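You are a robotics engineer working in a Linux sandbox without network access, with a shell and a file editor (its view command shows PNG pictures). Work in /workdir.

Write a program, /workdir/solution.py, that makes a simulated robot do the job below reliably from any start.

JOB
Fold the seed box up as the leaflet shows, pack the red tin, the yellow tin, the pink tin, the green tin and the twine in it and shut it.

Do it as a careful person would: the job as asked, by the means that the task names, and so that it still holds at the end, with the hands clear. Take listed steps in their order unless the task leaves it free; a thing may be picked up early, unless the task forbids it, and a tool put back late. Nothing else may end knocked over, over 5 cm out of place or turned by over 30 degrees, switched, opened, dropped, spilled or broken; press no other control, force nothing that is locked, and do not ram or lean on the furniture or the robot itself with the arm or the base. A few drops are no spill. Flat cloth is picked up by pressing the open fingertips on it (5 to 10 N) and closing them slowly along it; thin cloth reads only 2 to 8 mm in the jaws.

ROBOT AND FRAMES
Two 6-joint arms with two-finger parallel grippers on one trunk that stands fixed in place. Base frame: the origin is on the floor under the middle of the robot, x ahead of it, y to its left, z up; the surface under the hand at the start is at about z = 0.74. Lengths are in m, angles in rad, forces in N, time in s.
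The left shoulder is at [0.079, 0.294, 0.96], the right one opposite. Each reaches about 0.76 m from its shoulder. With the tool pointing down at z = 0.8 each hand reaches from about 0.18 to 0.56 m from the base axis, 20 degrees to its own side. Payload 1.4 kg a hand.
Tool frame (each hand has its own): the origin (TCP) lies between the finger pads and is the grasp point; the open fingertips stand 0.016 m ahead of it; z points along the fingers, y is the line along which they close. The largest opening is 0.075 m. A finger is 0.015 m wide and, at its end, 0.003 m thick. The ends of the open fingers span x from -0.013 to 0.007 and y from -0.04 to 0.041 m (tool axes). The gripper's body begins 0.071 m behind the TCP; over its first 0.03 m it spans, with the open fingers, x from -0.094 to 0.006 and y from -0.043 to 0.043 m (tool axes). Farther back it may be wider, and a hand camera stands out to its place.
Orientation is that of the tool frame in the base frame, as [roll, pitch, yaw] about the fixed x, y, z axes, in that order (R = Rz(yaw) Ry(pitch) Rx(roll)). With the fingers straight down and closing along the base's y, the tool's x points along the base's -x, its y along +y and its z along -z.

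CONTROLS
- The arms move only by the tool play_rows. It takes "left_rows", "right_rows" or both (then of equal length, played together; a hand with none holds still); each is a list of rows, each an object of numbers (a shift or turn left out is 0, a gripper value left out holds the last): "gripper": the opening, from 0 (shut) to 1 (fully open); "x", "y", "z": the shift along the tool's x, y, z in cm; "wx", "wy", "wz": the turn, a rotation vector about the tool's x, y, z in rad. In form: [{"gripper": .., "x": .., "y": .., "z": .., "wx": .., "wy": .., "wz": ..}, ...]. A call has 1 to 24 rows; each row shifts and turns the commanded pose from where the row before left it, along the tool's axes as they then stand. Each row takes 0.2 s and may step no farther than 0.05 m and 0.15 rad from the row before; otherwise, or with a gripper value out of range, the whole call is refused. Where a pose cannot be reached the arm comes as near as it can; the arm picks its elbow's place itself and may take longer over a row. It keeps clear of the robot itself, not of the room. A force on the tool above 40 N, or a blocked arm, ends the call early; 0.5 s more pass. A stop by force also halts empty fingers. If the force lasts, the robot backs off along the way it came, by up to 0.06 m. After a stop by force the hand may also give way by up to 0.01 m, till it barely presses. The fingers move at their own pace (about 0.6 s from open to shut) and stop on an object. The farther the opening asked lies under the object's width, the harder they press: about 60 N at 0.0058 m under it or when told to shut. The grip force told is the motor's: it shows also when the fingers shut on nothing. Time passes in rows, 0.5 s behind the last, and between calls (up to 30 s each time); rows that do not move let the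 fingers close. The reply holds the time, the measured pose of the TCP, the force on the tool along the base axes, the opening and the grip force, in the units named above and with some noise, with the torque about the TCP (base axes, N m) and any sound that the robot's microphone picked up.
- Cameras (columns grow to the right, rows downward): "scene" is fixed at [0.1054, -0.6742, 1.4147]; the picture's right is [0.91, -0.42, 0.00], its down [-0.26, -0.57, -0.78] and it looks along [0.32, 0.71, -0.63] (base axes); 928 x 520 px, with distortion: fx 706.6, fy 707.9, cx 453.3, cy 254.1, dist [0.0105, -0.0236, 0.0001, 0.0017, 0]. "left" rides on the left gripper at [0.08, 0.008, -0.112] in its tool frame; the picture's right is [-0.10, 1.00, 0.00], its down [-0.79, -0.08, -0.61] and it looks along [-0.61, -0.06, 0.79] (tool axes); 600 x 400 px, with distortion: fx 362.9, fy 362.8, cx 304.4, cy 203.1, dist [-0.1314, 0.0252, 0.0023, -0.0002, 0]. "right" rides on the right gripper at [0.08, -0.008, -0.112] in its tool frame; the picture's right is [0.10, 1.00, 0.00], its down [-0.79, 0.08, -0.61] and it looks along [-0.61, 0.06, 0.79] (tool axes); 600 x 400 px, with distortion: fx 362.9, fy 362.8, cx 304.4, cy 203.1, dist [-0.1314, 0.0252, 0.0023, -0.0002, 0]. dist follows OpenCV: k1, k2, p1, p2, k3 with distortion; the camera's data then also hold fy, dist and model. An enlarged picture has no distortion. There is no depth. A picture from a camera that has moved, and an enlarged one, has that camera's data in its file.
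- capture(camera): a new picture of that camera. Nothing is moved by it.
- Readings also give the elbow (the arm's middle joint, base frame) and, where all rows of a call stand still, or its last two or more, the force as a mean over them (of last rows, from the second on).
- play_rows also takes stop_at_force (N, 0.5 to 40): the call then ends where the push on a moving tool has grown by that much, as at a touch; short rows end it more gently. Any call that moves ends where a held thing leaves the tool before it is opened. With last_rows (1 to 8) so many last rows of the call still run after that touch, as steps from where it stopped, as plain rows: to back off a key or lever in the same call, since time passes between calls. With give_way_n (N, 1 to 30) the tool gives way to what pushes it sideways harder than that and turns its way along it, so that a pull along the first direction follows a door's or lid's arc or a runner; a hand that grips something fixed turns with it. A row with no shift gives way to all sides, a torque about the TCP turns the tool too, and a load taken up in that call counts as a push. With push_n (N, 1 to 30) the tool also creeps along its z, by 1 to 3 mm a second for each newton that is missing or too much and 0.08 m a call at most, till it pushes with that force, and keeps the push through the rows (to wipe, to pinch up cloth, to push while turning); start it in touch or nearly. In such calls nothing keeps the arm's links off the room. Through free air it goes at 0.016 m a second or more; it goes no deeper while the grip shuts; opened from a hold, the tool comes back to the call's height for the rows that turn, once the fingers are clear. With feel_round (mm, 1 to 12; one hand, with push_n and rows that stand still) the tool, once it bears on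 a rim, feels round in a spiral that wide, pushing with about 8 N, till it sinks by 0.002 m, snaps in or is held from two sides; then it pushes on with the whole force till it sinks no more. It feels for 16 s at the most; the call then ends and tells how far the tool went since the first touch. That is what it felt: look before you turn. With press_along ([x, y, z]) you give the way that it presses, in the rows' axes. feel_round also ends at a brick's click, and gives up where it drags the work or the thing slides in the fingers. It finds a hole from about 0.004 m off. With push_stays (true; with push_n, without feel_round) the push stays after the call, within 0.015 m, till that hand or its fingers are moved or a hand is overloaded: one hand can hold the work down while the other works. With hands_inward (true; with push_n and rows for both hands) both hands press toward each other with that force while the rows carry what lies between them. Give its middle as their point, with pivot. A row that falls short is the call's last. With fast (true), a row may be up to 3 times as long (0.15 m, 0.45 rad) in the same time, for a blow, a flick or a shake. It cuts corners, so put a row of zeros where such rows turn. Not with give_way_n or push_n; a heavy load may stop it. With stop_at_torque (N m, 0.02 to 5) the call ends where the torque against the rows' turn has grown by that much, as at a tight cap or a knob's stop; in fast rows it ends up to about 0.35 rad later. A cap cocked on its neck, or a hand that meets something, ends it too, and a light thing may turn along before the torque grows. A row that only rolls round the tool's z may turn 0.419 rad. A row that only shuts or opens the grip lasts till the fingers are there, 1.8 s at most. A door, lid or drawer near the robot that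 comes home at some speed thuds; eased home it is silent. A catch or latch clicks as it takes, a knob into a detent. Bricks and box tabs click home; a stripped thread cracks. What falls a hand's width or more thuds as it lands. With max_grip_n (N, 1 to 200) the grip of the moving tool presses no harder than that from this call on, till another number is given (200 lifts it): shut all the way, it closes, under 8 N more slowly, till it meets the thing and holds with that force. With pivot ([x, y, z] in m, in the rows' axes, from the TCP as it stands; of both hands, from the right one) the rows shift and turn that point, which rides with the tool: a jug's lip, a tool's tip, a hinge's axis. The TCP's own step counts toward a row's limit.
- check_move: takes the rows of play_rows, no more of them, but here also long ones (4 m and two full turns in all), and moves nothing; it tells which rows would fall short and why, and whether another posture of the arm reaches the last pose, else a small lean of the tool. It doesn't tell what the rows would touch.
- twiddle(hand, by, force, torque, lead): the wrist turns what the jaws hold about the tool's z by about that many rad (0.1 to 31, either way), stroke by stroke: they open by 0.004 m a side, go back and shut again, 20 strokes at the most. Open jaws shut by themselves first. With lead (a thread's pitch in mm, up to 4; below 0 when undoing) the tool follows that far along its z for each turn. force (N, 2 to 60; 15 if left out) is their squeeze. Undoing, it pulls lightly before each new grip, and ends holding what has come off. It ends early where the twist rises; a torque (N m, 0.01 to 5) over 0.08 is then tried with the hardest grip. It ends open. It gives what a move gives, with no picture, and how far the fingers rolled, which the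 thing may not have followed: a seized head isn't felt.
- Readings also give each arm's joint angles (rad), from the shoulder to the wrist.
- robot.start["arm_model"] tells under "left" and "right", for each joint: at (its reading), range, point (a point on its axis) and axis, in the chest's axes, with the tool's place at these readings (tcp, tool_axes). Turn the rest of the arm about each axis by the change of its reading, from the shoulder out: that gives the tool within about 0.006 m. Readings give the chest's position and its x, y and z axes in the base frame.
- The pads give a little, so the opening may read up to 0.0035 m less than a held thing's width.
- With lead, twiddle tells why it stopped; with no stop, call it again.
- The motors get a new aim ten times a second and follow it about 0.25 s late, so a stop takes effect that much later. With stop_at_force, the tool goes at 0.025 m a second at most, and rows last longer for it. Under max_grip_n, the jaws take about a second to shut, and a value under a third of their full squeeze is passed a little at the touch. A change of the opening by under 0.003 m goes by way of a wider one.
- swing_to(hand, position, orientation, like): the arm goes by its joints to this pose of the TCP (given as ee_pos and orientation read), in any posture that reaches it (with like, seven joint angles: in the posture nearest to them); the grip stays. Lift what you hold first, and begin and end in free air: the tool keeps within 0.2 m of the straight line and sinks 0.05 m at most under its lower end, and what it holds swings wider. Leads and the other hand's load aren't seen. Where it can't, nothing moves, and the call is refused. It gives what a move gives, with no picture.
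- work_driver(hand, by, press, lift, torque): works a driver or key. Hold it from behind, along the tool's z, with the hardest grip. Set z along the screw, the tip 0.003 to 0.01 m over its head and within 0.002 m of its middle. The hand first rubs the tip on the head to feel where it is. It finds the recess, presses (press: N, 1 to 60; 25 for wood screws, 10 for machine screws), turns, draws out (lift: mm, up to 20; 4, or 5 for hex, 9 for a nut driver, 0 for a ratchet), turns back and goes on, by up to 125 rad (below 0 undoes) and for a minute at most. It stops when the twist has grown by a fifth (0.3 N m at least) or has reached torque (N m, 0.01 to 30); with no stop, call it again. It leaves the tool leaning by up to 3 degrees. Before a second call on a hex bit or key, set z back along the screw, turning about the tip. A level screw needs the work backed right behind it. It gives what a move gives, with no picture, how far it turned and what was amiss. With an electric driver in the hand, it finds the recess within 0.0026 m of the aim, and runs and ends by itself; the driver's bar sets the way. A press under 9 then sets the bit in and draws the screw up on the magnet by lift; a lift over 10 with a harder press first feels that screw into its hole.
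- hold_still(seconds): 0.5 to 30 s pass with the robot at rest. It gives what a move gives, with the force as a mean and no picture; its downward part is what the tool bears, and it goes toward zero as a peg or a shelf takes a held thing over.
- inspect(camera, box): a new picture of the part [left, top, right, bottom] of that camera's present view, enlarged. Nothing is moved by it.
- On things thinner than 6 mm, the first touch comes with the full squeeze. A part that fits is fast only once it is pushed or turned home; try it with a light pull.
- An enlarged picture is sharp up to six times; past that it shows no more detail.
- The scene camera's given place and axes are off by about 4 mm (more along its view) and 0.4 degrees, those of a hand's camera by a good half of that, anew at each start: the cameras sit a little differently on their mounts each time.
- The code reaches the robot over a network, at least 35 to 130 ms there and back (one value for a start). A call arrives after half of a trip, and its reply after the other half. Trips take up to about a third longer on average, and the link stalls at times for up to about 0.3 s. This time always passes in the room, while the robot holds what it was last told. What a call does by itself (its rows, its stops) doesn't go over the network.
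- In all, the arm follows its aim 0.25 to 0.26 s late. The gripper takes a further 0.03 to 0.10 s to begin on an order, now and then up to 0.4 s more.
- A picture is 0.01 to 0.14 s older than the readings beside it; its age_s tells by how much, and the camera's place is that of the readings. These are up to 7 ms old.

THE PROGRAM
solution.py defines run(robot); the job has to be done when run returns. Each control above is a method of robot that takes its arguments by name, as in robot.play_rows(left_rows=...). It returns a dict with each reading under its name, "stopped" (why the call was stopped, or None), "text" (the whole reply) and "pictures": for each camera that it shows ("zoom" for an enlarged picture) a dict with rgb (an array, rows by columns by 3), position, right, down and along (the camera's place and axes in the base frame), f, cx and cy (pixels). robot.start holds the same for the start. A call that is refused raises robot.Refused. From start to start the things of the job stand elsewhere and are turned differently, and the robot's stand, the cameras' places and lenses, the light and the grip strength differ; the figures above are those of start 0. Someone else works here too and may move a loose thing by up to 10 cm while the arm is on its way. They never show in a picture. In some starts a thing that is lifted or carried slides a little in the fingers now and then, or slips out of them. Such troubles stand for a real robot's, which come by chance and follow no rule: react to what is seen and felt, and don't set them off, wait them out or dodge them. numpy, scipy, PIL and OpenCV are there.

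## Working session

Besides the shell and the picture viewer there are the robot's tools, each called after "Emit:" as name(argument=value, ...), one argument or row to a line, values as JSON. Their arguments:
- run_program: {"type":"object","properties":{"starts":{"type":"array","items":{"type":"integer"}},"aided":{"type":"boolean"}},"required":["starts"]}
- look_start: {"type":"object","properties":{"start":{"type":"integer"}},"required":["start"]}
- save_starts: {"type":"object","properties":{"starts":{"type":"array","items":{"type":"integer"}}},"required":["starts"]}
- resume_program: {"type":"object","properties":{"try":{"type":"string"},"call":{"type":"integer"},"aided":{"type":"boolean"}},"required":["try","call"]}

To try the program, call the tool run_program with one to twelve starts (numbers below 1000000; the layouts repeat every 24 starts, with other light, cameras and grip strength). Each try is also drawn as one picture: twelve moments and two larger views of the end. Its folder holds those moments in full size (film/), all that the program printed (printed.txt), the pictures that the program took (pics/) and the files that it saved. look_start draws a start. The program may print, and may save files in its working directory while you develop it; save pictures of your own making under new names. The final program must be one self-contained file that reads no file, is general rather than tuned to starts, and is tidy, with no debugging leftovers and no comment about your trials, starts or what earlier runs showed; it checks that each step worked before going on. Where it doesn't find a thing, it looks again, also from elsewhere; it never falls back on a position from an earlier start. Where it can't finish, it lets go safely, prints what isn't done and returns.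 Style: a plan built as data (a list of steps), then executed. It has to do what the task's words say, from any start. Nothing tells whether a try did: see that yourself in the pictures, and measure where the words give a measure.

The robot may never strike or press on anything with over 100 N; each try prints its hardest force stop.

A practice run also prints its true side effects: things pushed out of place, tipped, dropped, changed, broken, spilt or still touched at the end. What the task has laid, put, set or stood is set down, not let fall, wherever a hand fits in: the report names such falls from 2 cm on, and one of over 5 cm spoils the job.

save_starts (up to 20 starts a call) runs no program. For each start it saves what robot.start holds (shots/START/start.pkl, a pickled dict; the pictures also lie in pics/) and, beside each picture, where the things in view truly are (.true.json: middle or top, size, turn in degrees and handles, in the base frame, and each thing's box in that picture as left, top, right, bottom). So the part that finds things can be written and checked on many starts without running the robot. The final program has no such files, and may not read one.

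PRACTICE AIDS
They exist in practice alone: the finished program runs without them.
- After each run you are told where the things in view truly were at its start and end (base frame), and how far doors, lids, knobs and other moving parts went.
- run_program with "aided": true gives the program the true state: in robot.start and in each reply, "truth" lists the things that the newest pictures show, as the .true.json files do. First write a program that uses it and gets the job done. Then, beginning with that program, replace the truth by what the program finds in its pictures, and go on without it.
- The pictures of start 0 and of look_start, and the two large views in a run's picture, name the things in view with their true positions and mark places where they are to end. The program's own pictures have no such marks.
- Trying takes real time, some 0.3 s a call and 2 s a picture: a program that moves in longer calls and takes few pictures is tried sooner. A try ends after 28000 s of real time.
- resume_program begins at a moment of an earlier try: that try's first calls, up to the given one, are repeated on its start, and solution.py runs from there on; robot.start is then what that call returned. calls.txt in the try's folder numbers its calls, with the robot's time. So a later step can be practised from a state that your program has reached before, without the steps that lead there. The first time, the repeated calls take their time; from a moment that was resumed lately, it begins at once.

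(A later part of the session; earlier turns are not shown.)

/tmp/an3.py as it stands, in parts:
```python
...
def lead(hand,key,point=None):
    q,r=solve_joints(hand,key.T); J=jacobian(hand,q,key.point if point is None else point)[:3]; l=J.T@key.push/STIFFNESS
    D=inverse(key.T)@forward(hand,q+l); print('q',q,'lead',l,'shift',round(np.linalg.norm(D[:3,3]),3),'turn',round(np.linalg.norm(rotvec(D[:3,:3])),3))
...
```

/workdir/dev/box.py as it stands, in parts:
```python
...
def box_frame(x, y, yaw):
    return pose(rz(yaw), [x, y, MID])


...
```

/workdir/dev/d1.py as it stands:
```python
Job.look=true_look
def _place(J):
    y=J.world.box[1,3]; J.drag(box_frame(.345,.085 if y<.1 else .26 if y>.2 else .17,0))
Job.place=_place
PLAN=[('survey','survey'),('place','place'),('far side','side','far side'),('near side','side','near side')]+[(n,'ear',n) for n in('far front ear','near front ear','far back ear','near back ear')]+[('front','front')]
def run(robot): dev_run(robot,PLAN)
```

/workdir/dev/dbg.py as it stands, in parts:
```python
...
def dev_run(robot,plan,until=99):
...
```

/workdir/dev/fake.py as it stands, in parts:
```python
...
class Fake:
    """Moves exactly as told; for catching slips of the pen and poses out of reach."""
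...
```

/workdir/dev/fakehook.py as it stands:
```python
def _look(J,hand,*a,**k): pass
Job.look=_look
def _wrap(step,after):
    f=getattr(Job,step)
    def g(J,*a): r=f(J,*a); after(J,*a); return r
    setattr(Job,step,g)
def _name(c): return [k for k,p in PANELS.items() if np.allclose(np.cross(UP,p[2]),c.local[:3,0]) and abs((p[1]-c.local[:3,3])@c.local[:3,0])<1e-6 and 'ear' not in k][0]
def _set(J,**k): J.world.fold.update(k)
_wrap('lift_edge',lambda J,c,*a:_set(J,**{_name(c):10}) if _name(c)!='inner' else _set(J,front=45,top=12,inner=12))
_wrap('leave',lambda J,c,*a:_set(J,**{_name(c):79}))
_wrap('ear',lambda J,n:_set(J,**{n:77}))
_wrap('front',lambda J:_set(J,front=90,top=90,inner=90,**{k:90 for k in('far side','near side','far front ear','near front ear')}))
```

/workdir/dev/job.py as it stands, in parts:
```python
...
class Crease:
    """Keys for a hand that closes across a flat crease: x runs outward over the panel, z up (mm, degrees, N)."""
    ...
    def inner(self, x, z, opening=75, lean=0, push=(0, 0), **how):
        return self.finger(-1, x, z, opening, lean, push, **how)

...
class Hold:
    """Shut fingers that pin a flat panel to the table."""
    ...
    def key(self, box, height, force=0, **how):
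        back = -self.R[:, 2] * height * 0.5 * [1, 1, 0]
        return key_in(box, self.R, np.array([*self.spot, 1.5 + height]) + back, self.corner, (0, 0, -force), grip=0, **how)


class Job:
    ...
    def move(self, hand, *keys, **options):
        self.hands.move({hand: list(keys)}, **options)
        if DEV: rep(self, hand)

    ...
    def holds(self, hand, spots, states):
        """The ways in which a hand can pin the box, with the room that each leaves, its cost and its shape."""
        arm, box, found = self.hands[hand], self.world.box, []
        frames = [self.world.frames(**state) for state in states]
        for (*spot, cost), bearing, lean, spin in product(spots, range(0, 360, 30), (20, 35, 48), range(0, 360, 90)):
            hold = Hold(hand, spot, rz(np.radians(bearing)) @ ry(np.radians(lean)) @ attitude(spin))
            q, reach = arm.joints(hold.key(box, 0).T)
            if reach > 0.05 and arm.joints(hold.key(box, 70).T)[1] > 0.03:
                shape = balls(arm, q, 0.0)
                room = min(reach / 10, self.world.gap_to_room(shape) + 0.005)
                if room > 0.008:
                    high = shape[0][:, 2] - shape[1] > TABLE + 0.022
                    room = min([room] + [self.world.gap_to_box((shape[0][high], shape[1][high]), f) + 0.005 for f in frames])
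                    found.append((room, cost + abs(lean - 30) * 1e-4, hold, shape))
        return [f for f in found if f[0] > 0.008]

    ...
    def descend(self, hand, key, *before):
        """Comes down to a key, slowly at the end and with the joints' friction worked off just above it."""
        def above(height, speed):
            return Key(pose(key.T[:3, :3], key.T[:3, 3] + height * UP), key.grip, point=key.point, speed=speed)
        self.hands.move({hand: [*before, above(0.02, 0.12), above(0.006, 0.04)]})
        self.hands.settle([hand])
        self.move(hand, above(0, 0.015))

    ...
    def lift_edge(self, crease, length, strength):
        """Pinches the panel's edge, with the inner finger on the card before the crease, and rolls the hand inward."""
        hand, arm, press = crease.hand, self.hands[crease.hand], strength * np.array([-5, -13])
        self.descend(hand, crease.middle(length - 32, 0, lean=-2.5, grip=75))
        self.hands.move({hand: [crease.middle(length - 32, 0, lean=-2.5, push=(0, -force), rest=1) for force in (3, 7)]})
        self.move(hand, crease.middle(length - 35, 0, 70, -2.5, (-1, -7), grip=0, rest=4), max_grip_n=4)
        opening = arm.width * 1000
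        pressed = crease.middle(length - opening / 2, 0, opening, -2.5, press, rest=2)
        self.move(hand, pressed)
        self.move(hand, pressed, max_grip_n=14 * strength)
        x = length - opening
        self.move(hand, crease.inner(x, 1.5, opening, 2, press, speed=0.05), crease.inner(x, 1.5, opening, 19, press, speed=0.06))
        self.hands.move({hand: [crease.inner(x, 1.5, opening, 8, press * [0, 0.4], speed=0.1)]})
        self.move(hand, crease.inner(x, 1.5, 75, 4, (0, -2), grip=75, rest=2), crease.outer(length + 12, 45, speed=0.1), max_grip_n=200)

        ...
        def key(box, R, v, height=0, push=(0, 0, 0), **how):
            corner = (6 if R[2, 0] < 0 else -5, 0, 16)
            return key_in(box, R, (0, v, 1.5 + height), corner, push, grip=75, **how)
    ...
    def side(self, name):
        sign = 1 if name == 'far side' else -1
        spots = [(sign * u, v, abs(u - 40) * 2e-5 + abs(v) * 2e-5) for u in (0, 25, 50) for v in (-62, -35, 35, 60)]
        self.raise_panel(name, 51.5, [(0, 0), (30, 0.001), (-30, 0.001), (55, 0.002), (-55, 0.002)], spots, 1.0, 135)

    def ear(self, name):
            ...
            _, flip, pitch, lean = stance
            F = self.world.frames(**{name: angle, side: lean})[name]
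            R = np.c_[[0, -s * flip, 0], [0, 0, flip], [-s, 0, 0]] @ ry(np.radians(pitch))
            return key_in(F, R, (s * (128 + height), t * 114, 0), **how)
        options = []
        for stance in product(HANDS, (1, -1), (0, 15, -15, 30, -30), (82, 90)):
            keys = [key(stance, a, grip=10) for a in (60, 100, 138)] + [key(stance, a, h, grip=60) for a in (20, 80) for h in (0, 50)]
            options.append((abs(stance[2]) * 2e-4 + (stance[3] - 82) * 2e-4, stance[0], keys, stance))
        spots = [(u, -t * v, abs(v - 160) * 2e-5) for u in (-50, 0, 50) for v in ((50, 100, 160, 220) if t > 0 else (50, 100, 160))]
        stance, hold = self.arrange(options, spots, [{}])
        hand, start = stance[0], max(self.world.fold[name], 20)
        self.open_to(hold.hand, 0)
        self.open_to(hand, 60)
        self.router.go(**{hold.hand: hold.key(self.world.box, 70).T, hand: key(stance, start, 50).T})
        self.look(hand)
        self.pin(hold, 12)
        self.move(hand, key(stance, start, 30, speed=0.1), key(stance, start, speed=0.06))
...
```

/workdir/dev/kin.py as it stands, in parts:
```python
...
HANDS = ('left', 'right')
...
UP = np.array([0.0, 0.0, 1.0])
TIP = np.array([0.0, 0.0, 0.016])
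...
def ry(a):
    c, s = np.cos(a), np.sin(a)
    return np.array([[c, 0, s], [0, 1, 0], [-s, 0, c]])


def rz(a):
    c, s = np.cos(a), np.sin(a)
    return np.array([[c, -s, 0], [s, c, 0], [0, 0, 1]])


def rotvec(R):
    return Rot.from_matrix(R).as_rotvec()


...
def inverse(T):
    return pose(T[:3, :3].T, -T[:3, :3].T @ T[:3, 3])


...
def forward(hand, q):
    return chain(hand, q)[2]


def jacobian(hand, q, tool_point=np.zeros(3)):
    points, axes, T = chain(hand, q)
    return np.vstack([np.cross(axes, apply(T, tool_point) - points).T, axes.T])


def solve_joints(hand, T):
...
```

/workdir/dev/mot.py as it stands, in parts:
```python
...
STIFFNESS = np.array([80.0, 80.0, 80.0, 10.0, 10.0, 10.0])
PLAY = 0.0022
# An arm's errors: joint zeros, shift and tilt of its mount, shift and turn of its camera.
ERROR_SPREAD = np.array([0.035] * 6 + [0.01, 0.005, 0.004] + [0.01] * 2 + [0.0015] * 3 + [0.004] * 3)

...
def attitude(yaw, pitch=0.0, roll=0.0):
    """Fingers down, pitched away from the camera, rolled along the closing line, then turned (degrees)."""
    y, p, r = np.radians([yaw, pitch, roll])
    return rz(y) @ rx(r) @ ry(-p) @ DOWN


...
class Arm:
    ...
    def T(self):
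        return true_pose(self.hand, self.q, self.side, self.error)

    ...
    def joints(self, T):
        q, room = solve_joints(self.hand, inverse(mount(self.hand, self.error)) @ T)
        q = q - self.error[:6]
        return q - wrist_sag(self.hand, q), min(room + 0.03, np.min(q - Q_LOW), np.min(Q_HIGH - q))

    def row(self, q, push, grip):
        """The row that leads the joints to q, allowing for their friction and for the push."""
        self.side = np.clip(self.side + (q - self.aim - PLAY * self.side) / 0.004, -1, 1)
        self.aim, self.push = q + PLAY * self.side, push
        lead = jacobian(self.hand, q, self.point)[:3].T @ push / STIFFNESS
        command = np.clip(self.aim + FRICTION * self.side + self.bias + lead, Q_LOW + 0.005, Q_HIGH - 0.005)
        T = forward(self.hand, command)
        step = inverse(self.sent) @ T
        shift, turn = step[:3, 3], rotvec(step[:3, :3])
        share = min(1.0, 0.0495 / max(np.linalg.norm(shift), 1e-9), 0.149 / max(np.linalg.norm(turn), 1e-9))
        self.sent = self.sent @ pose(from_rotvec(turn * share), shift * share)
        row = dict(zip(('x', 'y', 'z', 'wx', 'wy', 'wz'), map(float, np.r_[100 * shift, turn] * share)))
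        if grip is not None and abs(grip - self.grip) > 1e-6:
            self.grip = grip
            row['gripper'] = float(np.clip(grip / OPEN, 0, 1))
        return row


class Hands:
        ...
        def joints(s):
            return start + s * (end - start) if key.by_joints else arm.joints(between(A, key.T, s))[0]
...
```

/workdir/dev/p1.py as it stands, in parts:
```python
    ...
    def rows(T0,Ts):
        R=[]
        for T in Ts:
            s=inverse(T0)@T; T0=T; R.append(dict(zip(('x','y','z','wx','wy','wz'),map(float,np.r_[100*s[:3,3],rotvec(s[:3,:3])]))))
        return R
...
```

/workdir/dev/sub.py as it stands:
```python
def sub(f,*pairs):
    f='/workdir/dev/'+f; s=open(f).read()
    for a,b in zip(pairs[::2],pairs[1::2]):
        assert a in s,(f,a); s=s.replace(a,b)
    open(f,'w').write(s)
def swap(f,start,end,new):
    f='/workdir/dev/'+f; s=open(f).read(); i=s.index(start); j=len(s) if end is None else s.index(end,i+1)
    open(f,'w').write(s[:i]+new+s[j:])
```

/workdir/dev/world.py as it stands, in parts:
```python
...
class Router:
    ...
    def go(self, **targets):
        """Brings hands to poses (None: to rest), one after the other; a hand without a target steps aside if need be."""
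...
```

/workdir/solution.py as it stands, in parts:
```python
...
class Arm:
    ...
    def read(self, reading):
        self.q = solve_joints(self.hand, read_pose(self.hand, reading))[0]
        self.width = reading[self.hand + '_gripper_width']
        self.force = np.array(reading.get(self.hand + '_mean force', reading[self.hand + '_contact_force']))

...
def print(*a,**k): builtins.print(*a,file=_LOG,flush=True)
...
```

```bash
cd /workdir/dev; sed -i "s/and 'ear' not in k/and not k.endswith(' ear')/" fakehook.py
cat > scan.py <<'E'
import sys; sys.path.insert(0,'/workdir/dev')
from fake import *
os.makedirs('/tmp/f',exist_ok=True); os.chdir('/tmp/f'); g={}; exec(compile(open('/workdir/solution.py').read(),'solution.py','exec'),g)
class Done(Exception): pass
OUT=[]
def pr(*a,**k):
    if a[0]=='arrange': raise Done(a)
g['print']=pr
def state(upto):
    f={}
    for k,(t,*a) in enumerate(g['PLAN']):
        if k>=upto: break
        if t in g['PANELS']: f[t]=79
        if t=='front': f.update({n:90 for n in('front','top','inner','far side','near side','far front ear','near front ear')})
    return f
def score(k,x,y,yaw):
    J=g['Job'](Fake(5)); J.world.box=g['box_frame'](x,y,np.radians(yaw)); J.world.fold.update(state(k))
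    try: getattr(J,g['PLAN'][k][1])(*g['PLAN'][k][2:])
    except Done as e: return e.args[0]
    except g['Trouble']: return None
if __name__=='__main__':
    ks=eval(sys.argv[1])
    for p in eval(sys.argv[2]):
        r=[score(k,*p) for k in ks]
        print(p,*[('  -- ' if s is None else f"{s[1]*1000:3.0f}{(s[2][0] if isinstance(s[2],tuple) else s[2]['hand'])[0]} ") for s in r],flush=True)
E
(python3 scan.py "range(2,9)" "[(x,y,0) for y in (.08,.17,.26) for x in (.345,.37)]" > /tmp/s1 &  python3 scan.py "range(2,9)" "[(.355,y,w) for y in (.08,.17,.26) for w in (-12,12)]" > /tmp/s2; wait); cat /tmp/s1 /tmp/s2
```

```text
(0.345, 0.08, 0)  16l    1l   20l   20l   18r   11r    9l 
(0.37, 0.08, 0)  16l   16r   20l   20l   12r   12r    9l 
(0.345, 0.17, 0)  17l    2l   20l   20l   -4l    --    9l 
(0.37, 0.17, 0)  17l   16l   20l   20l    --    --    9l 
(0.345, 0.26, 0)  17l    2l   20l   20l    --    --    9l 
(0.37, 0.26, 0)  17l   16l   20l   20l    --    --    9l 
(0.355, 0.08, -12)  16l   16l   20l   20l   18r    --    9l 
(0.355, 0.08, 12)  16l    9r   20l   18l   12r   20r    9l 
(0.355, 0.17, -12)  17l   16l   20l   20l    --    --    9l 
(0.355, 0.17, 12)  16l    9l   20l   20l    2l   12r    9l 
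(0.355, 0.26, -12)  17l   16l   20l   20l    --    --    9l 
(0.355, 0.26, 12)  17l    9l   20l   20l    2l    --    9l 
```

```bash
cd /workdir/dev; python3 - <<'E'
from sub import *
sub('job.py',"spots = [(u, -t * v, abs(v - 160) * 2e-5) for u in (-50, 0, 50) for v in ((50, 100, 160, 220) if t > 0 else (50, 100, 160))]",
"spots = [(u, v, (350 - np.hypot(u - 96 * s, v - 73 * t)) * 1e-5) for u in (-60, 0, 60) for v in (-250, -180, 160)]")
E
./mk d1; (python3 scan.py "range(4,8)" "[(x,y,0) for y in (.08,.17,.26) for x in (.355,.37)]" > /tmp/s1 &  python3 scan.py "range(4,8)" "[(.36,y,w) for y in (.08,.17,.26) for w in (-12,12)]" > /tmp/s2; wait); cat /tmp/s1 /tmp/s2
```

```text
(0.355, 0.08, 0)  20l   20l   17l   18l 
(0.37, 0.08, 0)  20l   20l   11r   18l 
(0.355, 0.17, 0)  20l   20l   18l   18l 
(0.37, 0.17, 0)  20l   20l   17l   18l 
(0.355, 0.26, 0)  20l   20l   18l   18l 
(0.37, 0.26, 0)  20l   20l   18l   18l 
(0.36, 0.08, -12)  18l   20l   17r   18l 
(0.36, 0.08, 12)  20l   18l   11r   19r 
(0.36, 0.17, -12)  20l   20l   18l   18l 
(0.36, 0.17, 12)  20l   20l   18l   18l 
(0.36, 0.26, -12)  20l   20l   18l   18l 
(0.36, 0.26, 12)  20l   20l   18l   18l 
```

```bash
cd /workdir/dev; sed -i 's/box_frame(.345,/box_frame(.36,/' d1.py; ./mk d1 && time python3 fake.py 5 4 2>&1 | cut -c1-150 | grep -v "^--"
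```

```text
#### start 5
== 0 survey
== 1 place
== 2 far side
arrange 0.016 {'along': 55, 'hand': 'left', 'flip': 1, 'pitch': 0, 'overlap': 12} [25, -62] [ 5.   2.9 -8.2]
== 3 near side
arrange 0.0154 {'along': 55, 'hand': 'left', 'flip': -1, 'pitch': 0, 'overlap': 12} [-50, -62] [ 0.   5.7 -8.2]
== 4 far front ear
arrange 0.0196 ('left', -1, 0, 82) [-60, -250] [-5.7  0.  -8.2]
== 5 near front ear
arrange 0.0196 ('left', -1, 0, 82) [60, -250] [-0.  -5.7 -8.2]
== 6 far back ear
arrange 0.0168 ('left', 1, 0, 90) [-60, -250] [ 5.7 -0.  -8.2]
== 7 near back ear
arrange 0.0184 ('left', 1, 0, 82) [60, -250] [ 2.9  5.  -8.2]
== 8 front
arrange 0.0086 {'along': 0, 'hand': 'left', 'flip': 1, 'pitch': 0, 'overlap': 12} [0, -45] [ 3.7  6.4 -6.7]
#### start 4
== 0 survey
== 1 place
== 2 far side
arrange 0.0167 {'along': 0, 'hand': 'left', 'flip': -1, 'pitch': 0, 'overlap': 12} [0, -35] [ 3.7  6.4 -6.7]
== 3 near side
arrange 0.0161 {'along': 0, 'hand': 'left', 'flip': 1, 'pitch': 0, 'overlap': 12} [0, -62] [ 0.   7.4 -6.7]
== 4 far front ear
arrange 0.0196 ('left', -1, 0, 82) [-60, -250] [ 5.7 -0.  -8.2]
== 5 near front ear
arrange 0.0196 ('left', -1, 0, 82) [60, -250] [ 5.  -2.9 -8.2]
== 6 far back ear
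arrange 0.0184 ('left', 1, 0, 82) [-60, -250] [ 5.7 -0.  -8.2]
== 7 near back ear
arrange 0.0184 ('left', 1, 0, 82) [60, -250] [ 2.9  5.  -8.2]
== 8 front
arrange 0.0085 {'along': 0, 'hand': 'left', 'flip': 1, 'pitch': 0, 'overlap': 12} [0, -45] [ 3.7  6.4 -6.7]
real	0m14.682s
user	0m14.594s
sys	0m0.312s
```

```bash
cd /workdir/dev; python3 - <<'E'
from sub import *
sub('job.py',"abs(u - 40) * 2e-5 + abs(v) * 2e-5) for u in (0, 25, 50) for v in (-62, -35, 35, 60)]","abs(u - 30) * 2e-5 + abs(v) * 5e-5) for u in (-20, 10, 40) for v in (-50, -30, 30, 50)]",
"[(0, 0), (30, 0.001), (-30, 0.001), (55, 0.002), (-55, 0.002)], spots","[(0, 0), (25, 0.001), (-25, 0.001)], spots")
E
./mk d1; python3 scan.py "range(2,4)" "[(x,y,0) for y in (.06,.17,.26) for x in (.35,.36,.37)]"; python3 fake.py 5 | grep -A1 " side"
```

```text
(0.35, 0.06, 0)  10l    4l 
(0.36, 0.06, 0)  10l    8l 
(0.37, 0.06, 0)  10l   10l 
(0.35, 0.17, 0)  17l    5l 
(0.36, 0.17, 0)  17l   12l 
(0.37, 0.17, 0)  17l   12l 
(0.35, 0.26, 0)  17l    5l 
(0.36, 0.26, 0)  17l   14l 
(0.37, 0.26, 0)  17l   14l 
== 2 far side
arrange 0.0098 {'along': 25, 'hand': 'left', 'flip': 1, 'pitch': 15, 'overlap': 12} [10, -50] [ 3.7  6.4 -6.7]
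--
== 3 near side
arrange 0.0084 {'along': 25, 'hand': 'left', 'flip': -1, 'pitch': 15, 'overlap': 12} [-40, -50] [ 0.   7.4 -6.7]
```

Emit:
resume_program(
  try="013_start5",
  call=42,
  aided=true,
)

```text
start 5: the program ran to its end; ended at 122 s after 23 calls; force stops 0; side effects: none; picture: runs/020_start5/film.png
truly, at the start (base frame, m): seed box middle [0.358, 0.067, 0.741], turned 172.0 degrees; red tin middle [0.574, -0.141, 0.755], turned 143.0 degrees; seed box inside top [0.357, 0.065, 0.743], turned 172.0 degrees; yellow tin middle [0.582, -0.076, 0.755], turned 160.0 degrees; pink tin middle [0.59, -0.01, 0.755], turned 177.0 degrees; green tin middle [0.598, 0.055, 0.755], turned -166.0 degrees; twine middle [0.606, 0.121, 0.756], turned 83.0 degrees; seed box front wall middle [0.371, 0.168, 0.741], turned to -0.0 degrees (shut 90.0, open 0.0); seed box wall top middle [0.375, 0.197, 0.741], turned to -0.0 degrees (shut 90.0, open 0.0); seed box inner wall middle [0.379, 0.225, 0.741], turned to -0.0 degrees (shut 90.0, open 0.0); seed box right front ear middle [0.25, 0.185, 0.741], turned to -0.0 degrees (shut 90.0, open 0.0); red sock middle [0.314, -0.519, 0.767]; seed box left front ear middle [0.492, 0.153, 0.741], turned to -0.0 degrees (shut 90.0, open 0.0); seed box right side middle [0.237, 0.083, 0.741], turned to 0.0 degrees (shut 90.0, open 0.0); dark wooden tray middle [0.378, -0.515, 0.76], turned -90.0 degrees; seed box left side middle [0.479, 0.051, 0.741], turned to 0.0 degrees (shut 90.0, open 0.0)
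truly, at the end (base frame, m): seed box middle [0.357, 0.077, 0.742], turned 174.0 degrees; red tin middle [0.574, -0.141, 0.755], turned 143.0 degrees; seed box inside top [0.357, 0.075, 0.743], turned 174.0 degrees; yellow tin middle [0.582, -0.076, 0.755], turned 160.0 degrees; pink tin middle [0.59, -0.01, 0.755], turned 177.0 degrees; green tin middle [0.598, 0.055, 0.755], turned -166.0 degrees; twine middle [0.606, 0.121, 0.756], turned 83.0 degrees; seed box left side middle [0.479, 0.063, 0.744], turned to 4.8 degrees (shut 90.0, open 0.0); seed box back wall middle [0.346, -0.025, 0.742], turned to -0.0 degrees (shut 90.0, open 0.0); seed box left front ear middle [0.49, 0.165, 0.744], turned to 0.0 degrees (shut 90.0, open 0.0); seed box right side middle [0.236, 0.09, 0.742], turned to 0.1 degrees (shut 90.0, open 0.0); seed box right back ear middle [0.225, -0.011, 0.742], turned to 0.1 degrees (shut 90.0, open 0.0); seed box left back ear middle [0.467, -0.038, 0.744], turned to 0.1 degrees (shut 90.0, open 0.0); seed box front wall middle [0.369, 0.178, 0.742], turned to 0.3 degrees (shut 90.0, open 0.0); seed box wall top middle [0.372, 0.207, 0.742], turned to -0.0 degrees (shut 90.0, open 0.0); wooden tin tray middle [0.59, -0.01, 0.745], turned -97.0 degrees
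truly, parts that move: seed box front wall turns from 90 (shut) to 0 (open) degrees: -0 at the start, -0 to 0.3 on the way, 0.3 at the end; seed box wall top turns from 90 (shut) to 0 (open) degrees: -0 at the start, -0 to -0 on the way, -0 at the end; seed box inner wall turns from 90 (shut) to 0 (open) degrees: -0 at the start, -0 to -0 on the way, -0 at the end; seed box right front ear turns from 90 (shut) to 0 (open) degrees: -0 at the start, -0 to -0 on the way, 0 at the end; seed box left front ear turns from 90 (shut) to 0 (open) degrees: -0 at the start, -0 to -0 on the way, 0 at the end; seed box right side turns from 90 (shut) to 0 (open) degrees: 0 at the start, 0 to 0.1 on the way, 0.1 at the end; seed box left side turns from 90 (shut) to 0 (open) degrees: 0 at the start, 0 to 4.8 on the way, 4.8 at the end; seed box left back ear turns from 90 (shut) to 0 (open) degrees: 0 at the start, 0 to 0.1 on the way, 0.1 at the end
```

```bash
cd /workdir; dev/lg 020 5
```

```text
## 5
resume /workdir/runs/013_start5/ck_1_80.9.pkl 80.9
== 1 place
[88] L 2 -1 2 e 2 -1 1 w75 n 0 0 -0 | box 358 67 -8
[90] L 0 18 1 e 1 0 -1 w75 n 0 3 -5 | box 358 76 -7
[91] L -2 18 71 e -2 0 -1 w75 n 0 0 0 | 
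look 
-- call 49 t 92 cpu 0
== 2 far side
arrange 0.0136 {'along': 25, 'hand': 'left', 'flip': -1, 'pitch': 0, 'overlap': 12} [-20, -30] [ 5.   2.9 -8.2]
look 
[109] R -25 -32 -3 e -5 -2 -5 w0 n 1 0 -19 | 
[113] L 116 24 2 e 0 -1 2 w75 n 0 0 -1 | 
[116] L 112 26 -1 e -1 1 -1 w66 n -1 0 -7 | 
[118] L 113 25 -3 e -2 0 -3 w59 n -5 0 -12 | box 357 76 -7
[119] L 113 26 -3 e -2 1 -3 w59 n -5 0 -12 | 
 stopped in row 6 (left hand): the arm was blocked (hand on something outside); the commanded pose is now the measured one
```

```bash
cd /workdir; tail -4 runs/020_start5/calls.txt | cut -c1-300; ls runs/020_start5; grep -l "blocked" runs/*/log.txt runs/*/printed.txt runs/*/calls.txt 2>/dev/null; grep -h -B2 "blocked" runs/*/log.txt | cut -c1-200 | head -30
```

```text
62 116.0 s play_rows
63 117.9 s play_rows
64 119.1 s play_rows
65 121.7 s play_rows
calls.txt
ck_2_92.3.pkl
film
film.png
log.txt
pics
printed.txt
solution.py
v000.pkl
v001.pkl
runs/009_start5/log.txt
runs/013_start4/log.txt
runs/013_start5/log.txt
runs/015_start5/log.txt
runs/020_start5/log.txt
[44] roll 21: L tip [103.8  29.1   4.6] err [-11.9  -0.9  -7.7] w 58.4 F [ 5.1 -0.2 22.8] | box [0.357, 0.069, 0.741] -7.0 tilt 0 FS=26.6 
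[46] roll 28: L tip [104.6  29.4   6.1] err [-9.6 -0.6 -9.6] w 50.9 F [ 4.3 -0.8 21.5] | box [0.356, 0.069, 0.741] -7.0 tilt 0 FS=31.9 
!! stopped in row 2 (left hand): the arm was blocked (hand on something outside); the commanded pose is now the measured one []
--
!! out of reach right -0.081 [ 1.2  1.5 -1.3  1.1 -0.2 -0.9]
[99] R -34 -62 -4 e -4 -2 -6 w0 n 0 0 -19 | 
!! stopped in row 3 (right hand): the arm was blocked (hand on something outside); the commanded pose is now the measured one ['left hand out of reach, approached as far as the arm can: row 2 (row 2: 
--
[131] L 78 31 -0 e 0 1 -2 w64 n 0 0 -9 | 
[132] L 82 31 -2 e -3 1 -3 w63 n 0 0 -17 | FS=5
!! stopped in row 8 (left hand): the arm was blocked (hand on something outside); the commanded pose is now the measured one []
--
[120] L 113 31 -2 e -1 1 -2 w67 n 0 0 -9 | 
[120] L 78 32 -2 e -2 2 -4 w67 n 0 0 -19 | FS=3
 stopped in row 7 (left hand): the arm was blocked (hand on something outside); the commanded pose is now the measured one
--
[118] L 113 25 -3 e -2 0 -3 w59 n -5 0 -12 | box 357 76 -7
[119] L 113 26 -3 e -2 1 -3 w59 n -5 0 -12 | 
 stopped in row 6 (left hand): the arm was blocked (hand on something outside); the commanded pose is now the measured one
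```

```bash
cd /workdir/dev; cat > /tmp/t.py <<'E'
import sys; sys.path.insert(0,'/workdir/dev')
from scan import *
globals().update({k:v for k,v in g.items() if k not in('print','__name__')})
J=Job(Fake(5)); B=box_frame(.357,.076,np.radians(-7))
def show(n,h,k,side=0):
    a=J.hands[h]; q=a.joints(k.T)[0]; lead=jacobian(h,q,k.point)[:3].T@k.push/STIFFNESS
    d=inverse(forward(h,q))@forward(h,q+lead); print(n,'joints',lead.round(2),'mm',round(1000*np.linalg.norm(d[:3,3])),'rad',np.linalg.norm(rotvec(d[:3,:3])).round(2),'q',q.round(2))
for flip in(-1,1):
    c=Crease(B,'far side',25,'left',flip,0)
    for lean in(2,12,19):
        show((flip,lean),'left',c.inner(-7,1.5,59,lean,(-5,-13)))
c=Crease(B,'far side',25,'left',1,0); show('19N','left',c.inner(-12,1.5,67,10,(0,-19)))
for b,l,s in((30,35,0),(60,48,0),(60,48,90),(90,48,270),(30,35,90),(30,35,180),(30,35,270)):
    show('hold','right',Hold('right',(-20,-30),rz(np.radians(b))@ry(np.radians(-l))@attitude(s)).key(B,0,20))
E
python3 /tmp/t.py
```

```text
(-1, 2) joints [-0.   0.1  0.1  0.1  0.   0. ] mm 83 rad 0.26 q [-0.4  0.9 -0.1  0.8  0.  -1.8]
(-1, 12) joints [-0.   0.1  0.1  0.2  0.   0. ] mm 101 rad 0.32 q [-0.4  0.8  0.1  0.5  0.1 -1.9]
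(-1, 19) joints [-0.   0.1  0.1  0.2  0.   0. ] mm 113 rad 0.36 q [-0.4  0.7  0.3  0.3  0.1 -1.9]
(1, 2) joints [-0.   0.1  0.1  0.1 -0.1 -0. ] mm 71 rad 0.22 q [-0.6  1.  -0.4  0.9  0.   1.1]
(1, 12) joints [-0.   0.1  0.1  0.1 -0.1 -0. ] mm 86 rad 0.27 q [-0.6  0.9 -0.1  0.6  0.1  1.1]
(1, 19) joints [-0.   0.1  0.1  0.1 -0.1 -0. ] mm 95 rad 0.3 q [-0.6  0.8  0.1  0.4  0.2  1.1]
19N joints [ 0.   0.1  0.1 -0.  -0.1 -0. ] mm 69 rad 0.15 q [-0.6  0.9 -0.1  0.7  0.1  1.1]
hold joints [0.  0.1 0.1 0.2 0.1 0. ] mm 114 rad 0.36 q [ 1.   0.7  0.4 -0.  -0.3  0.5]
hold joints [ 0.   0.1  0.1  0.3 -0.   0. ] mm 151 rad 0.49 q [ 0.9  0.6  0.7 -0.6  0.  -0. ]
hold joints [0.  0.1 0.1 0.4 0.1 0.1] mm 162 rad 0.54 q [ 1.   0.7  0.8 -0.8 -0.1 -1.5]
hold joints [ 0.   0.1  0.1  0.2 -0.2 -0.1] mm 118 rad 0.4 q [ 0.6  0.8  0.6 -0.4  0.6  0.9]
hold joints [0.  0.1 0.1 0.2 0.2 0.1] mm 113 rad 0.37 q [ 1.1  0.7  0.4 -0.1 -0.4 -0.9]
hold joints [ 0.   0.1  0.1  0.3  0.1 -0. ] mm 140 rad 0.47 q [ 1.1  0.7  0.7 -0.3 -0.4 -2.5]
hold joints [ 0.   0.1  0.1  0.3  0.  -0.1] mm 148 rad 0.48 q [ 0.9  0.6  0.7 -0.3 -0.3  2. ]
```

```bash
cd /workdir/dev; cat > p2.py <<'E'
Job.look=true_look
def test(J):
    H=J.hands; h='left'; A=H[h]; c=Crease(J.world.box,'far side',0,h,-1,0)
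    K=lambda lean,f,**k:c.inner(-40,1.5,75,lean,(0,-f),**k)
    def lead():
        d=inverse(forward(h,A.q))@A.sent; return f"mm{1000*np.linalg.norm(d[:3,3]):.0f} r{np.linalg.norm(rotvec(d[:3,:3])):.2f} q{np.abs(solve_joints(h,A.sent)[0]-A.q).max():.2f}"
    for lean,f,mode in [(15,14,'still'),(15,20,'still'),(15,14,'roll'),(15,20,'roll'),(15,20,'split'),(15,26,'split'),(2,26,'still')]:
        J.router.go(left=c.inner(-40,40,75,lean).T); J.descend(h,K(lean,0)); out=[]
        try:
            for g in (3,f/2,f): H.move({h:[K(lean,g,rest=1)]})
            out.append(lead())
            if mode=='still':
                for n in (3,6,14): H.move({h:[K(lean,f,rest=n)]}); out.append(n)
            elif mode=='roll':
                for l in (19,12,22,8,25,2): H.move({h:[K(l,f,speed=.06)]}); out+=[l,lead()]
            else:
                for l in (19,24,19,14,9): H.move({h:[K(l,f,speed=.06)]}); out+=[l,lead()]
            print(lean,f,mode,'ok',*out); H.move({h:[K(lean,f/2),K(lean,0),c.inner(-40,30,75,lean)]})
        except Trouble as e: print(lean,f,mode,*out,'STOP',str(e)[:50])
Job.test=test
PLAN=[('survey','survey'),('place','place'),('test','test')]
def run(robot): dev_run(robot,PLAN)
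E
sed -i 's/        if DEV: rep(self, hand)$/        if DEV: rep(self, hand)/' job.py; ./mk p2
```

```text
(no output)
```

Emit:
resume_program(
  try="020_start5",
  call=49,
  aided=true,
)

```text
start 5: the program ran to its end; ended at 195 s after 90 calls; force stops 0; side effects: none; picture: runs/021_start5/film.png
truly, at the start (base frame, m): seed box middle [0.358, 0.067, 0.741], turned 172.0 degrees; red tin middle [0.574, -0.141, 0.755], turned 143.0 degrees; seed box inside top [0.357, 0.065, 0.743], turned 172.0 degrees; yellow tin middle [0.582, -0.076, 0.755], turned 160.0 degrees; pink tin middle [0.59, -0.01, 0.755], turned 177.0 degrees; green tin middle [0.598, 0.055, 0.755], turned -166.0 degrees; twine middle [0.606, 0.121, 0.756], turned 83.0 degrees; seed box front wall middle [0.371, 0.168, 0.741], turned to -0.0 degrees (shut 90.0, open 0.0); seed box wall top middle [0.375, 0.197, 0.741], turned to -0.0 degrees (shut 90.0, open 0.0); seed box inner wall middle [0.379, 0.225, 0.741], turned to -0.0 degrees (shut 90.0, open 0.0); seed box right front ear middle [0.25, 0.185, 0.741], turned to -0.0 degrees (shut 90.0, open 0.0); red sock middle [0.314, -0.519, 0.767]; seed box left front ear middle [0.492, 0.153, 0.741], turned to -0.0 degrees (shut 90.0, open 0.0); seed box right side middle [0.237, 0.083, 0.741], turned to 0.0 degrees (shut 90.0, open 0.0); dark wooden tray middle [0.378, -0.515, 0.76], turned -90.0 degrees; seed box left side middle [0.479, 0.051, 0.741], turned to 0.0 degrees (shut 90.0, open 0.0)
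truly, at the end (base frame, m): seed box middle [0.358, 0.076, 0.742], turned 173.0 degrees; red tin middle [0.574, -0.141, 0.755], turned 143.0 degrees; seed box inside top [0.358, 0.075, 0.743], turned 173.0 degrees; yellow tin middle [0.582, -0.076, 0.755], turned 160.0 degrees; pink tin middle [0.59, -0.01, 0.755], turned 177.0 degrees; green tin middle [0.598, 0.055, 0.755], turned -166.0 degrees; seed box left side middle [0.48, 0.062, 0.742], turned to 0.1 degrees (shut 90.0, open 0.0); seed box left back ear middle [0.467, -0.039, 0.742], turned to 0.1 degrees (shut 90.0, open 0.0); seed box left front ear middle [0.491, 0.164, 0.742], turned to 0.0 degrees (shut 90.0, open 0.0); seed box front wall middle [0.37, 0.178, 0.742], turned to 0.0 degrees (shut 90.0, open 0.0); seed box back wall middle [0.346, -0.025, 0.742], turned to -0.0 degrees (shut 90.0, open 0.0); wooden tin tray middle [0.59, -0.01, 0.745], turned -97.0 degrees; seed box wall top middle [0.374, 0.207, 0.742], turned to -0.0 degrees (shut 90.0, open 0.0); seed box inner wall middle [0.377, 0.235, 0.742], turned to -0.0 degrees (shut 90.0, open 0.0); seed box left lid wing middle [0.445, -0.138, 0.742], turned to 0.0 degrees (shut 90.0, open 0.0); seed box right side middle [0.237, 0.091, 0.742], turned to 0.1 degrees (shut 90.0, open 0.0)
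truly, parts that move: seed box front wall turns from 90 (shut) to 0 (open) degrees: -0 at the start, -0 to -0 on the way, 0 at the end; seed box wall top turns from 90 (shut) to 0 (open) degrees: -0 at the start, -0 to -0 on the way, -0 at the end; seed box inner wall turns from 90 (shut) to 0 (open) degrees: -0 at the start, -0 to -0 on the way, -0 at the end; seed box right front ear turns from 90 (shut) to 0 (open) degrees: -0 at the start, -0 to -0 on the way, 0 at the end; seed box left front ear turns from 90 (shut) to 0 (open) degrees: -0 at the start, -0 to -0 on the way, 0 at the end; seed box right side turns from 90 (shut) to 0 (open) degrees: 0 at the start, 0 to 0.1 on the way, 0.1 at the end; seed box left side turns from 90 (shut) to 0 (open) degrees: 0 at the start, 0 to 0.1 on the way, 0.1 at the end; seed box left back ear turns from 90 (shut) to 0 (open) degrees: 0 at the start, 0 to 0.1 on the way, 0.1 at the end
```

```bash
cd /workdir; dev/lg 021 5 | grep -v "^\["
```

```text
## 5
resume /workdir/runs/020_start5/ck_2_92.3.pkl 92.2
== 2 test
15 14 still ok mm62 r0.17 q0.07 3 6 14
15 20 still ok mm90 r0.26 q0.09 3 6 14
15 14 roll ok mm60 r0.17 q0.06 19 mm63 r0.19 q0.08 12 mm59 r0.17 q0.08 22 mm68 r0.20 q0.09 8 mm54 r0.14 q0.07 25 mm72 r0.22 q0.11 2 mm48 r0.11 q0.08
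15 20 roll ok mm89 r0.26 q0.09 19 mm93 r0.28 q0.12 12 mm87 r0.24 q0.11 22 mm99 r0.30 q0.13 8 mm80 r0.22 q0.11 25 mm105 r0.32 q0.15 2 mm71 r0.16 q0.10
15 20 split ok mm85 r0.24 q0.09 19 mm90 r0.26 q0.08 24 mm99 r0.29 q0.12 19 mm97 r0.28 q0.11 14 mm87 r0.23 q0.10 9 mm78 r0.20 q0.10
15 26 split ok mm110 r0.32 q0.11 19 mm117 r0.35 q0.14 24 mm131 r0.40 q0.19 19 mm121 r0.36 q0.15 14 mm110 r0.31 q0.12 9 mm100 r0.26 q0.13
2 26 still ok mm85 r0.20 q0.13 3 6 14
-- call 139 t 195 cpu 1
```

```bash
cd /workdir/dev; cat > p2.py <<'E'
Job.look=true_look
def test(J):
    H=J.hands; h='left'; A=H[h]; c=Crease(J.world.box,'far side',0,h,-1,0)
    K=lambda lean,f,**k:c.inner(-40,1.5,75,lean,(-f/4,-f),**k)
    def lead():
        d=inverse(forward(h,A.q))@A.sent; return f"mm{1000*np.linalg.norm(d[:3,3]):.0f} r{np.linalg.norm(rotvec(d[:3,:3])):.2f} q{np.abs(solve_joints(h,A.sent)[0]-A.q).max():.2f}"
    for lean,f,rest,speed in [(25,13,0,.06),(25,13,1,.06),(25,18,0,.06),(25,18,1,.06),(25,18,0,.015),(25,18,1,.015)]:
        J.router.go(left=c.inner(-40,40,75,lean).T); J.descend(h,K(lean,0)); out=[]
        try:
            for g in (3,f/2,f): H.move({h:[K(lean,g,rest=1)]})
            out.append(lead())
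            for l in (28,18,30,5,28): out.append(l); H.move({h:[K(l,f,speed=speed,rest=rest)]}); out+=[lead()]
            print(lean,f,rest,speed,'ok',*out); H.move({h:[K(lean,f/2),K(lean,0),c.inner(-40,30,75,lean)]})
        except Trouble as e: print(lean,f,rest,speed,*out,'STOP',str(e)[:40])
    J.router.go(left=None)
    J.side('far side')
Job.test=test
_play=Hands.play
def play(s,rows,**o):
    sent={h:s[h].sent.copy() for h in HANDS}
    try: _play(s,rows,**o)
    except Trouble:
        print('rows',{h:len(r) for h,r in rows.items()},{h:(solve_joints(h,sent[h])[0]-s[h].q)*100 for h in HANDS},{h:solve_joints(h,sent[h])[0]*10 for h in HANDS},s.reading['text'][:420]); raise
Hands.play=play
PLAN=[('survey','survey'),('place','place'),('test','test')]
def run(robot): dev_run(robot,PLAN)
E
./mk p2
```

```text
(no output)
```

Emit:
resume_program(
  try="020_start5",
  call=49,
  aided=true,
)

```text
start 5: the program ran to its end; ended at 232 s after 113 calls; force stops 0; side effects: none; picture: runs/022_start5/film.png
truly, at the start (base frame, m): seed box middle [0.358, 0.067, 0.741], turned 172.0 degrees; red tin middle [0.574, -0.141, 0.755], turned 143.0 degrees; seed box inside top [0.357, 0.065, 0.743], turned 172.0 degrees; yellow tin middle [0.582, -0.076, 0.755], turned 160.0 degrees; pink tin middle [0.59, -0.01, 0.755], turned 177.0 degrees; green tin middle [0.598, 0.055, 0.755], turned -166.0 degrees; twine middle [0.606, 0.121, 0.756], turned 83.0 degrees; seed box front wall middle [0.371, 0.168, 0.741], turned to -0.0 degrees (shut 90.0, open 0.0); seed box wall top middle [0.375, 0.197, 0.741], turned to -0.0 degrees (shut 90.0, open 0.0); seed box inner wall middle [0.379, 0.225, 0.741], turned to -0.0 degrees (shut 90.0, open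 0.0); seed box right front ear middle [0.25, 0.185, 0.741], turned to -0.0 degrees (shut 90.0, open 0.0); red sock middle [0.314, -0.519, 0.767]; seed box left front ear middle [0.492, 0.153, 0.741], turned to -0.0 degrees (shut 90.0, open 0.0); seed box right side middle [0.237, 0.083, 0.741], turned to 0.0 degrees (shut 90.0, open 0.0); dark wooden tray middle [0.378, -0.515, 0.76], turned -90.0 degrees; seed box left side middle [0.479, 0.051, 0.741], turned to 0.0 degrees (shut 90.0, open 0.0)
truly, at the end (base frame, m): seed box middle [0.355, 0.079, 0.741], turned 174.0 degrees; red tin middle [0.574, -0.141, 0.755], turned 143.0 degrees; seed box inside top [0.355, 0.077, 0.743], turned 174.0 degrees; yellow tin middle [0.582, -0.076, 0.755], turned 160.0 degrees; pink tin middle [0.59, -0.01, 0.755], turned 177.0 degrees; green tin middle [0.598, 0.055, 0.755], turned -166.0 degrees; twine middle [0.606, 0.121, 0.756], turned 83.0 degrees; seed box left side middle [0.456, 0.068, 0.767], turned to 79.2 degrees (shut 90.0, open 0.0); seed box left front ear middle [0.467, 0.17, 0.767], turned to -0.7 degrees (shut 90.0, open 0.0); seed box back wall middle [0.344, -0.023, 0.742], turned to 0.0 degrees (shut 90.0, open 0.0); seed box right side middle [0.234, 0.092, 0.742], turned to 0.1 degrees (shut 90.0, open 0.0); seed box right back ear middle [0.223, -0.009, 0.742], turned to 0.1 degrees (shut 90.0, open 0.0); seed box front wall middle [0.366, 0.18, 0.742], turned to 0.0 degrees (shut 90.0, open 0.0); seed box left back ear middle [0.445, -0.033, 0.766], turned to -0.6 degrees (shut 90.0, open 0.0); seed box wall top middle [0.369, 0.209, 0.742], turned to -0.0 degrees (shut 90.0, open 0.0); seed box lid middle [0.333, -0.119, 0.742], turned to -0.0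 degrees (shut 90.0, open 0.0)
truly, parts that move: seed box front wall turns from 90 (shut) to 0 (open) degrees: -0 at the start, -0 to 0.1 on the way, 0 at the end; seed box wall top turns from 90 (shut) to 0 (open) degrees: -0 at the start, -0 to -0 on the way, -0 at the end; seed box inner wall turns from 90 (shut) to 0 (open) degrees: -0 at the start, -0 to -0 on the way, -0 at the end; seed box right front ear turns from 90 (shut) to 0 (open) degrees: -0 at the start, -0 to -0 on the way, 0 at the end; seed box left front ear turns from 90 (shut) to 0 (open) degrees: -0 at the start, -0.7 to -0 on the way, -0.7 at the end; seed box right side turns from 90 (shut) to 0 (open) degrees: 0 at the start, 0 to 0.1 on the way, 0.1 at the end; seed box left side turns from 90 (shut) to 0 (open) degrees: 0 at the start, 0 to 134.5 on the way, 79.2 at the end; seed box back wall turns from 90 (shut) to 0 (open) degrees: 0 at the start, 0 to 0.1 on the way, 0 at the end
```

```bash
cd /workdir; cat runs/022_start5/log.txt | grep -v "^\[.*e .* n " | cut -c1-330 | head -40
```

```text
resume /workdir/runs/020_start5/ck_2_92.3.pkl 92.2
== 2 test
25 13 0 0.06 ok mm95 r0.30 q0.17 28 mm96 r0.30 q0.17 18 mm87 r0.27 q0.13 30 mm99 r0.31 q0.18 5 mm67 r0.19 q0.07 28 mm97 r0.30 q0.17
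25 13 1 0.06 ok mm98 r0.31 q0.17 28 mm103 r0.32 q0.18 18 mm87 r0.27 q0.15 30 mm105 r0.33 q0.19 5 mm66 r0.20 q0.08 28 mm102 r0.32 q0.18
rows {'left': 2} {'left': array([-1.2,  9.8,  8.1, 27.5,  0.9,  5.6]), 'right': array([ 0.1,  0.2, -0.2,  0.7, -0.4, -0.3])} {'left': array([ -5.3,   6.8,   5.8,   3.2,   1.7, -18.8]), 'right': array([-5.1,  0.7,  0.4, 13.1, -0.1, -0.1])} time_s: 134.3
left_ee_pos: [0.4461, 0.0612, 0.7792]
left_orientation: [-2.671, -0.024, -1.695]
left_contact_force: [-0.2, -0.9, 0.3]
left_torque: [-0.03, 0.01, -0.02]
left_gripper_width: 0.075
left_finger_force: 0.2
left_joint angles: [0.522, 0.583, 0.0, 2.068, 0.044, 1.726, 1.939]
left_elbow: [0.2015, 0.2172, 1.1809]
right_ee_pos: [0.3069, -0.4385, 1.0131]
right_orientation: [-3.136, 0.166, 2.641]
right_contact_forc
25 18 0 0.06 STOP stopped in row 2 (left hand): the arm wa
rows {'left': 2} {'left': array([-0.8, 11.5,  8.5, 27.7,  1.1,  5.8]), 'right': array([-0.1,  0. , -0. ,  0. ,  0. , -0.1])} {'left': array([ -5.3,   6.9,   5.9,   3.2,   1.6, -18.8]), 'right': array([-5.1,  0.6,  0.4, 13. , -0. , -0.1])} time_s: 143.9
left_ee_pos: [0.4444, 0.0609, 0.7791]
left_orientation: [-2.674, -0.028, -1.698]
left_contact_force: [0.6, 1.0, 1.5]
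left_torque: [0.01, -0.04, 0.0]
left_gripper_width: 0.0751
left_finger_force: 0.1
left_joint angles: [0.524, 0.579, 0.0, 2.072, 0.045, 1.723, 1.939]
left_elbow: [0.2039, 0.2185, 1.18]
right_ee_pos: [0.3069, -0.4383, 1.0131]
right_orientation: [-3.136, 0.166, 2.641]
right_contact_force: [0
25 18 1 0.06 STOP stopped in row 2 (left hand): the arm wa
rows {'left': 2} {'left': array([-0.8, 10.8,  8.3, 26.3,  0.8,  6.2]), 'right': array([0., 0., 0., 0., 0., 0.])} {'left': array([ -5.3,   6.9,   5.8,   3.3,   1.6, -18.8]), 'right': array([-5.1,  0.6,  0.4, 13. , -0. , -0.1])} time_s: 151.2
left_ee_pos: [0.442, 0.0616, 0.7785]
left_orientation: [-2.69, -0.023, -1.695]
left_contact_force: [-0.4, 0.7, 0.6]
left_torque: [-0.01, -0.06, 0.02]
left_gripper_width: 0.075
left_finger_force: 0.0
left_joint angles: [0.524, 0.578, 0.0, 2.065, 0.072, 1.723, 1.943]
left_elbow: [0.2029, 0.2159, 1.1819]
right_ee_pos: [0.3069, -0.4383, 1.0131]
```

```bash
cd /workdir/dev; grep -A12 arrange ../runs/022_start5/log.txt | cut -c1-150 | head -40; cat > /tmp/t.py <<'E'
import sys; sys.path.insert(0,'/workdir/dev')
from scan import *
globals().update({k:v for k,v in g.items() if k not in('print','__name__')})
g['print']=lambda *a,**k:None
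np.set_printoptions(precision=3)
for B in(box_frame(.357,.076,np.radians(-7)),box_frame(.36,.26,0),box_frame(.36,.17,0)):
    J=Job(Fake(5)); J.world.box=B
    def show(n,h,k,side=0):
        a=J.hands[h]; q=a.joints(k.T)[0]; lead=jacobian(h,q,k.point)[:3].T@k.push/STIFFNESS; print(n,lead)
    def arr(s,*a,f=g['Job'].arrange):
        c,h=f(s,*a); show('hold',h.hand,h.key(B,0,20)); show('work',c.hand,c.inner(-7,1.5,59,19,(-5,-13))); raise Done
    J.arrange=arr.__get__(J)
    for n in('far side','near side'):
        try: J.side(n)
        except Done: pass
E
python3 /tmp/t.py
```

```text
arrange 0.0136 {'along': 25, 'hand': 'left', 'flip': -1, 'pitch': 0, 'overlap': 12} [-20, -30] [ 5.   2.9 -8.2]
look 
[179] R -22 -31 -3 e -2 -1 -4 w0 n -1 -1 -18 | 
[184] L 117 26 1 e 1 1 1 w75 n 0 0 -0 | 
[187] L 115 27 -1 e 2 2 -1 w62 n -1 0 -6 | 
[188] L 112 26 -3 e -5 1 -3 w62 n -5 0 -12 | 
[189] L 114 26 -3 e -4 1 -3 w59 n -5 0 -12 | 
[191] L 78 28 -5 e -8 3 -6 w46 n -5 0 -11 | box 355 79 -6 FS=4
[194] L 161 26 43 e 1 1 -2 w75 n 0 0 1 | 
look 
[198] L 158 25 -0 e 1 0 1 w74 n 0 0 -0 | 
[199] L 151 25 -2 e 3 0 -0 w75 n -3 0 -2 | 
[201] L 139 24 17 e -3 -1 -2 w75 n -6 0 3 | FS=26
hold [0.    0.103 0.06  0.172 0.173 0.045]
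work [-0.01   0.081  0.067  0.208  0.009  0.04 ]
hold [ 0.     0.101  0.059  0.171 -0.174 -0.045]
work [ 0.01   0.024 -0.012 -0.128  0.153 -0.051]
hold [0.    0.145 0.088 0.281 0.085 0.045]
work [-0.003  0.074  0.064  0.199  0.049  0.04 ]
hold [ 0.     0.143  0.082  0.234 -0.188 -0.058]
work [ 0.003  0.017 -0.015 -0.2    0.045 -0.04 ]
hold [0.    0.125 0.078 0.289 0.071 0.045]
work [-0.008  0.077  0.065  0.208  0.017  0.04 ]
hold [ 0.     0.123  0.069  0.216 -0.199 -0.058]
work [ 0.008  0.021 -0.012 -0.157  0.114 -0.043]
```

```bash
cd /workdir/dev; python3 - <<'E'
from sub import *
sub('mot.py',"""        self.aim, self.push = q + PLAY * self.side, push
        lead = jacobian(self.hand, q, self.point)[:3].T @ push / STIFFNESS
""","""        self.aim, self.push = q + PLAY * self.side, push * self.share(q, push, self.point)
        lead = jacobian(self.hand, q, self.point)[:3].T @ self.push / STIFFNESS
""","    def row(self, q, push, grip):",'''    def share(self, q, push, point):
        """How much of a push the soft joints can give before the arm counts as blocked."""
        return MOST_LEAD / max(MOST_LEAD, np.abs(jacobian(self.hand, q, point)[:3].T @ push / STIFFNESS).max())

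    def row(self, q, push, grip):''',"PLAY = 0.0022\n","PLAY = 0.0022\nMOST_LEAD = 0.215\n")
sub('job.py',"found.append((room, cost + abs(lean - 30) * 1e-4, hold, shape))","found.append((room, cost + abs(lean - 30) * 1e-4 + 0.015 * (1 - arm.share(q, 20 * UP, TIP)), hold, shape))",
"crease.inner(x, 1.5, opening, 19, press, speed=0.06)","crease.inner(x, 1.5, opening, 19, 0.85 * press, speed=0.06)")
E
./mk d1; S="[(.29,.097,-7),(.329,.241,-26),(.314,.003,-29),(.305,-.009,0),(.357,.262,1),(.358,.067,-8),(.344,.137,-23),(.295,.017,-24),(.339,.122,18)]"; (python3 scan.py "range(2,4)" "$S" > /tmp/s1 & python3 scan.py "range(2,4)" "[(.298,.263,-3),(.392,.126,-19),(.331,.062,-30),(.4,0,-30),(.4,0,20),(.4,.27,-30),(.4,.27,25),(.29,0,25),(.29,.27,25),(.29,.27,-30)]" > /tmp/s2; wait); cat /tmp/s1 /tmp/s2
```

```text
(0.29, 0.097, -7)   9l    -- 
(0.329, 0.241, -26)  12l   12l 
(0.314, 0.003, -29)  12l    7l 
(0.305, -0.009, 0)   7l    -- 
(0.357, 0.262, 1)  16l    8l 
(0.358, 0.067, -8)  13l    8l 
(0.344, 0.137, -23)  17l   14l 
(0.295, 0.017, -24)   8r    -- 
(0.339, 0.122, 18)   8l   -7l 
(0.298, 0.263, -3)   9l    -- 
(0.392, 0.126, -19)  15l   12l 
(0.331, 0.062, -30)  16l   12l 
(0.4, 0, -30)  11r   12l 
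(0.4, 0, 20)   9l   11r 
(0.4, 0.27, -30)  13l   12l 
(0.4, 0.27, 25)  11l    4l 
(0.29, 0, 25)   8l    -- 
(0.29, 0.27, 25)  12l    -- 
(0.29, 0.27, -30)   8l    -- 
```

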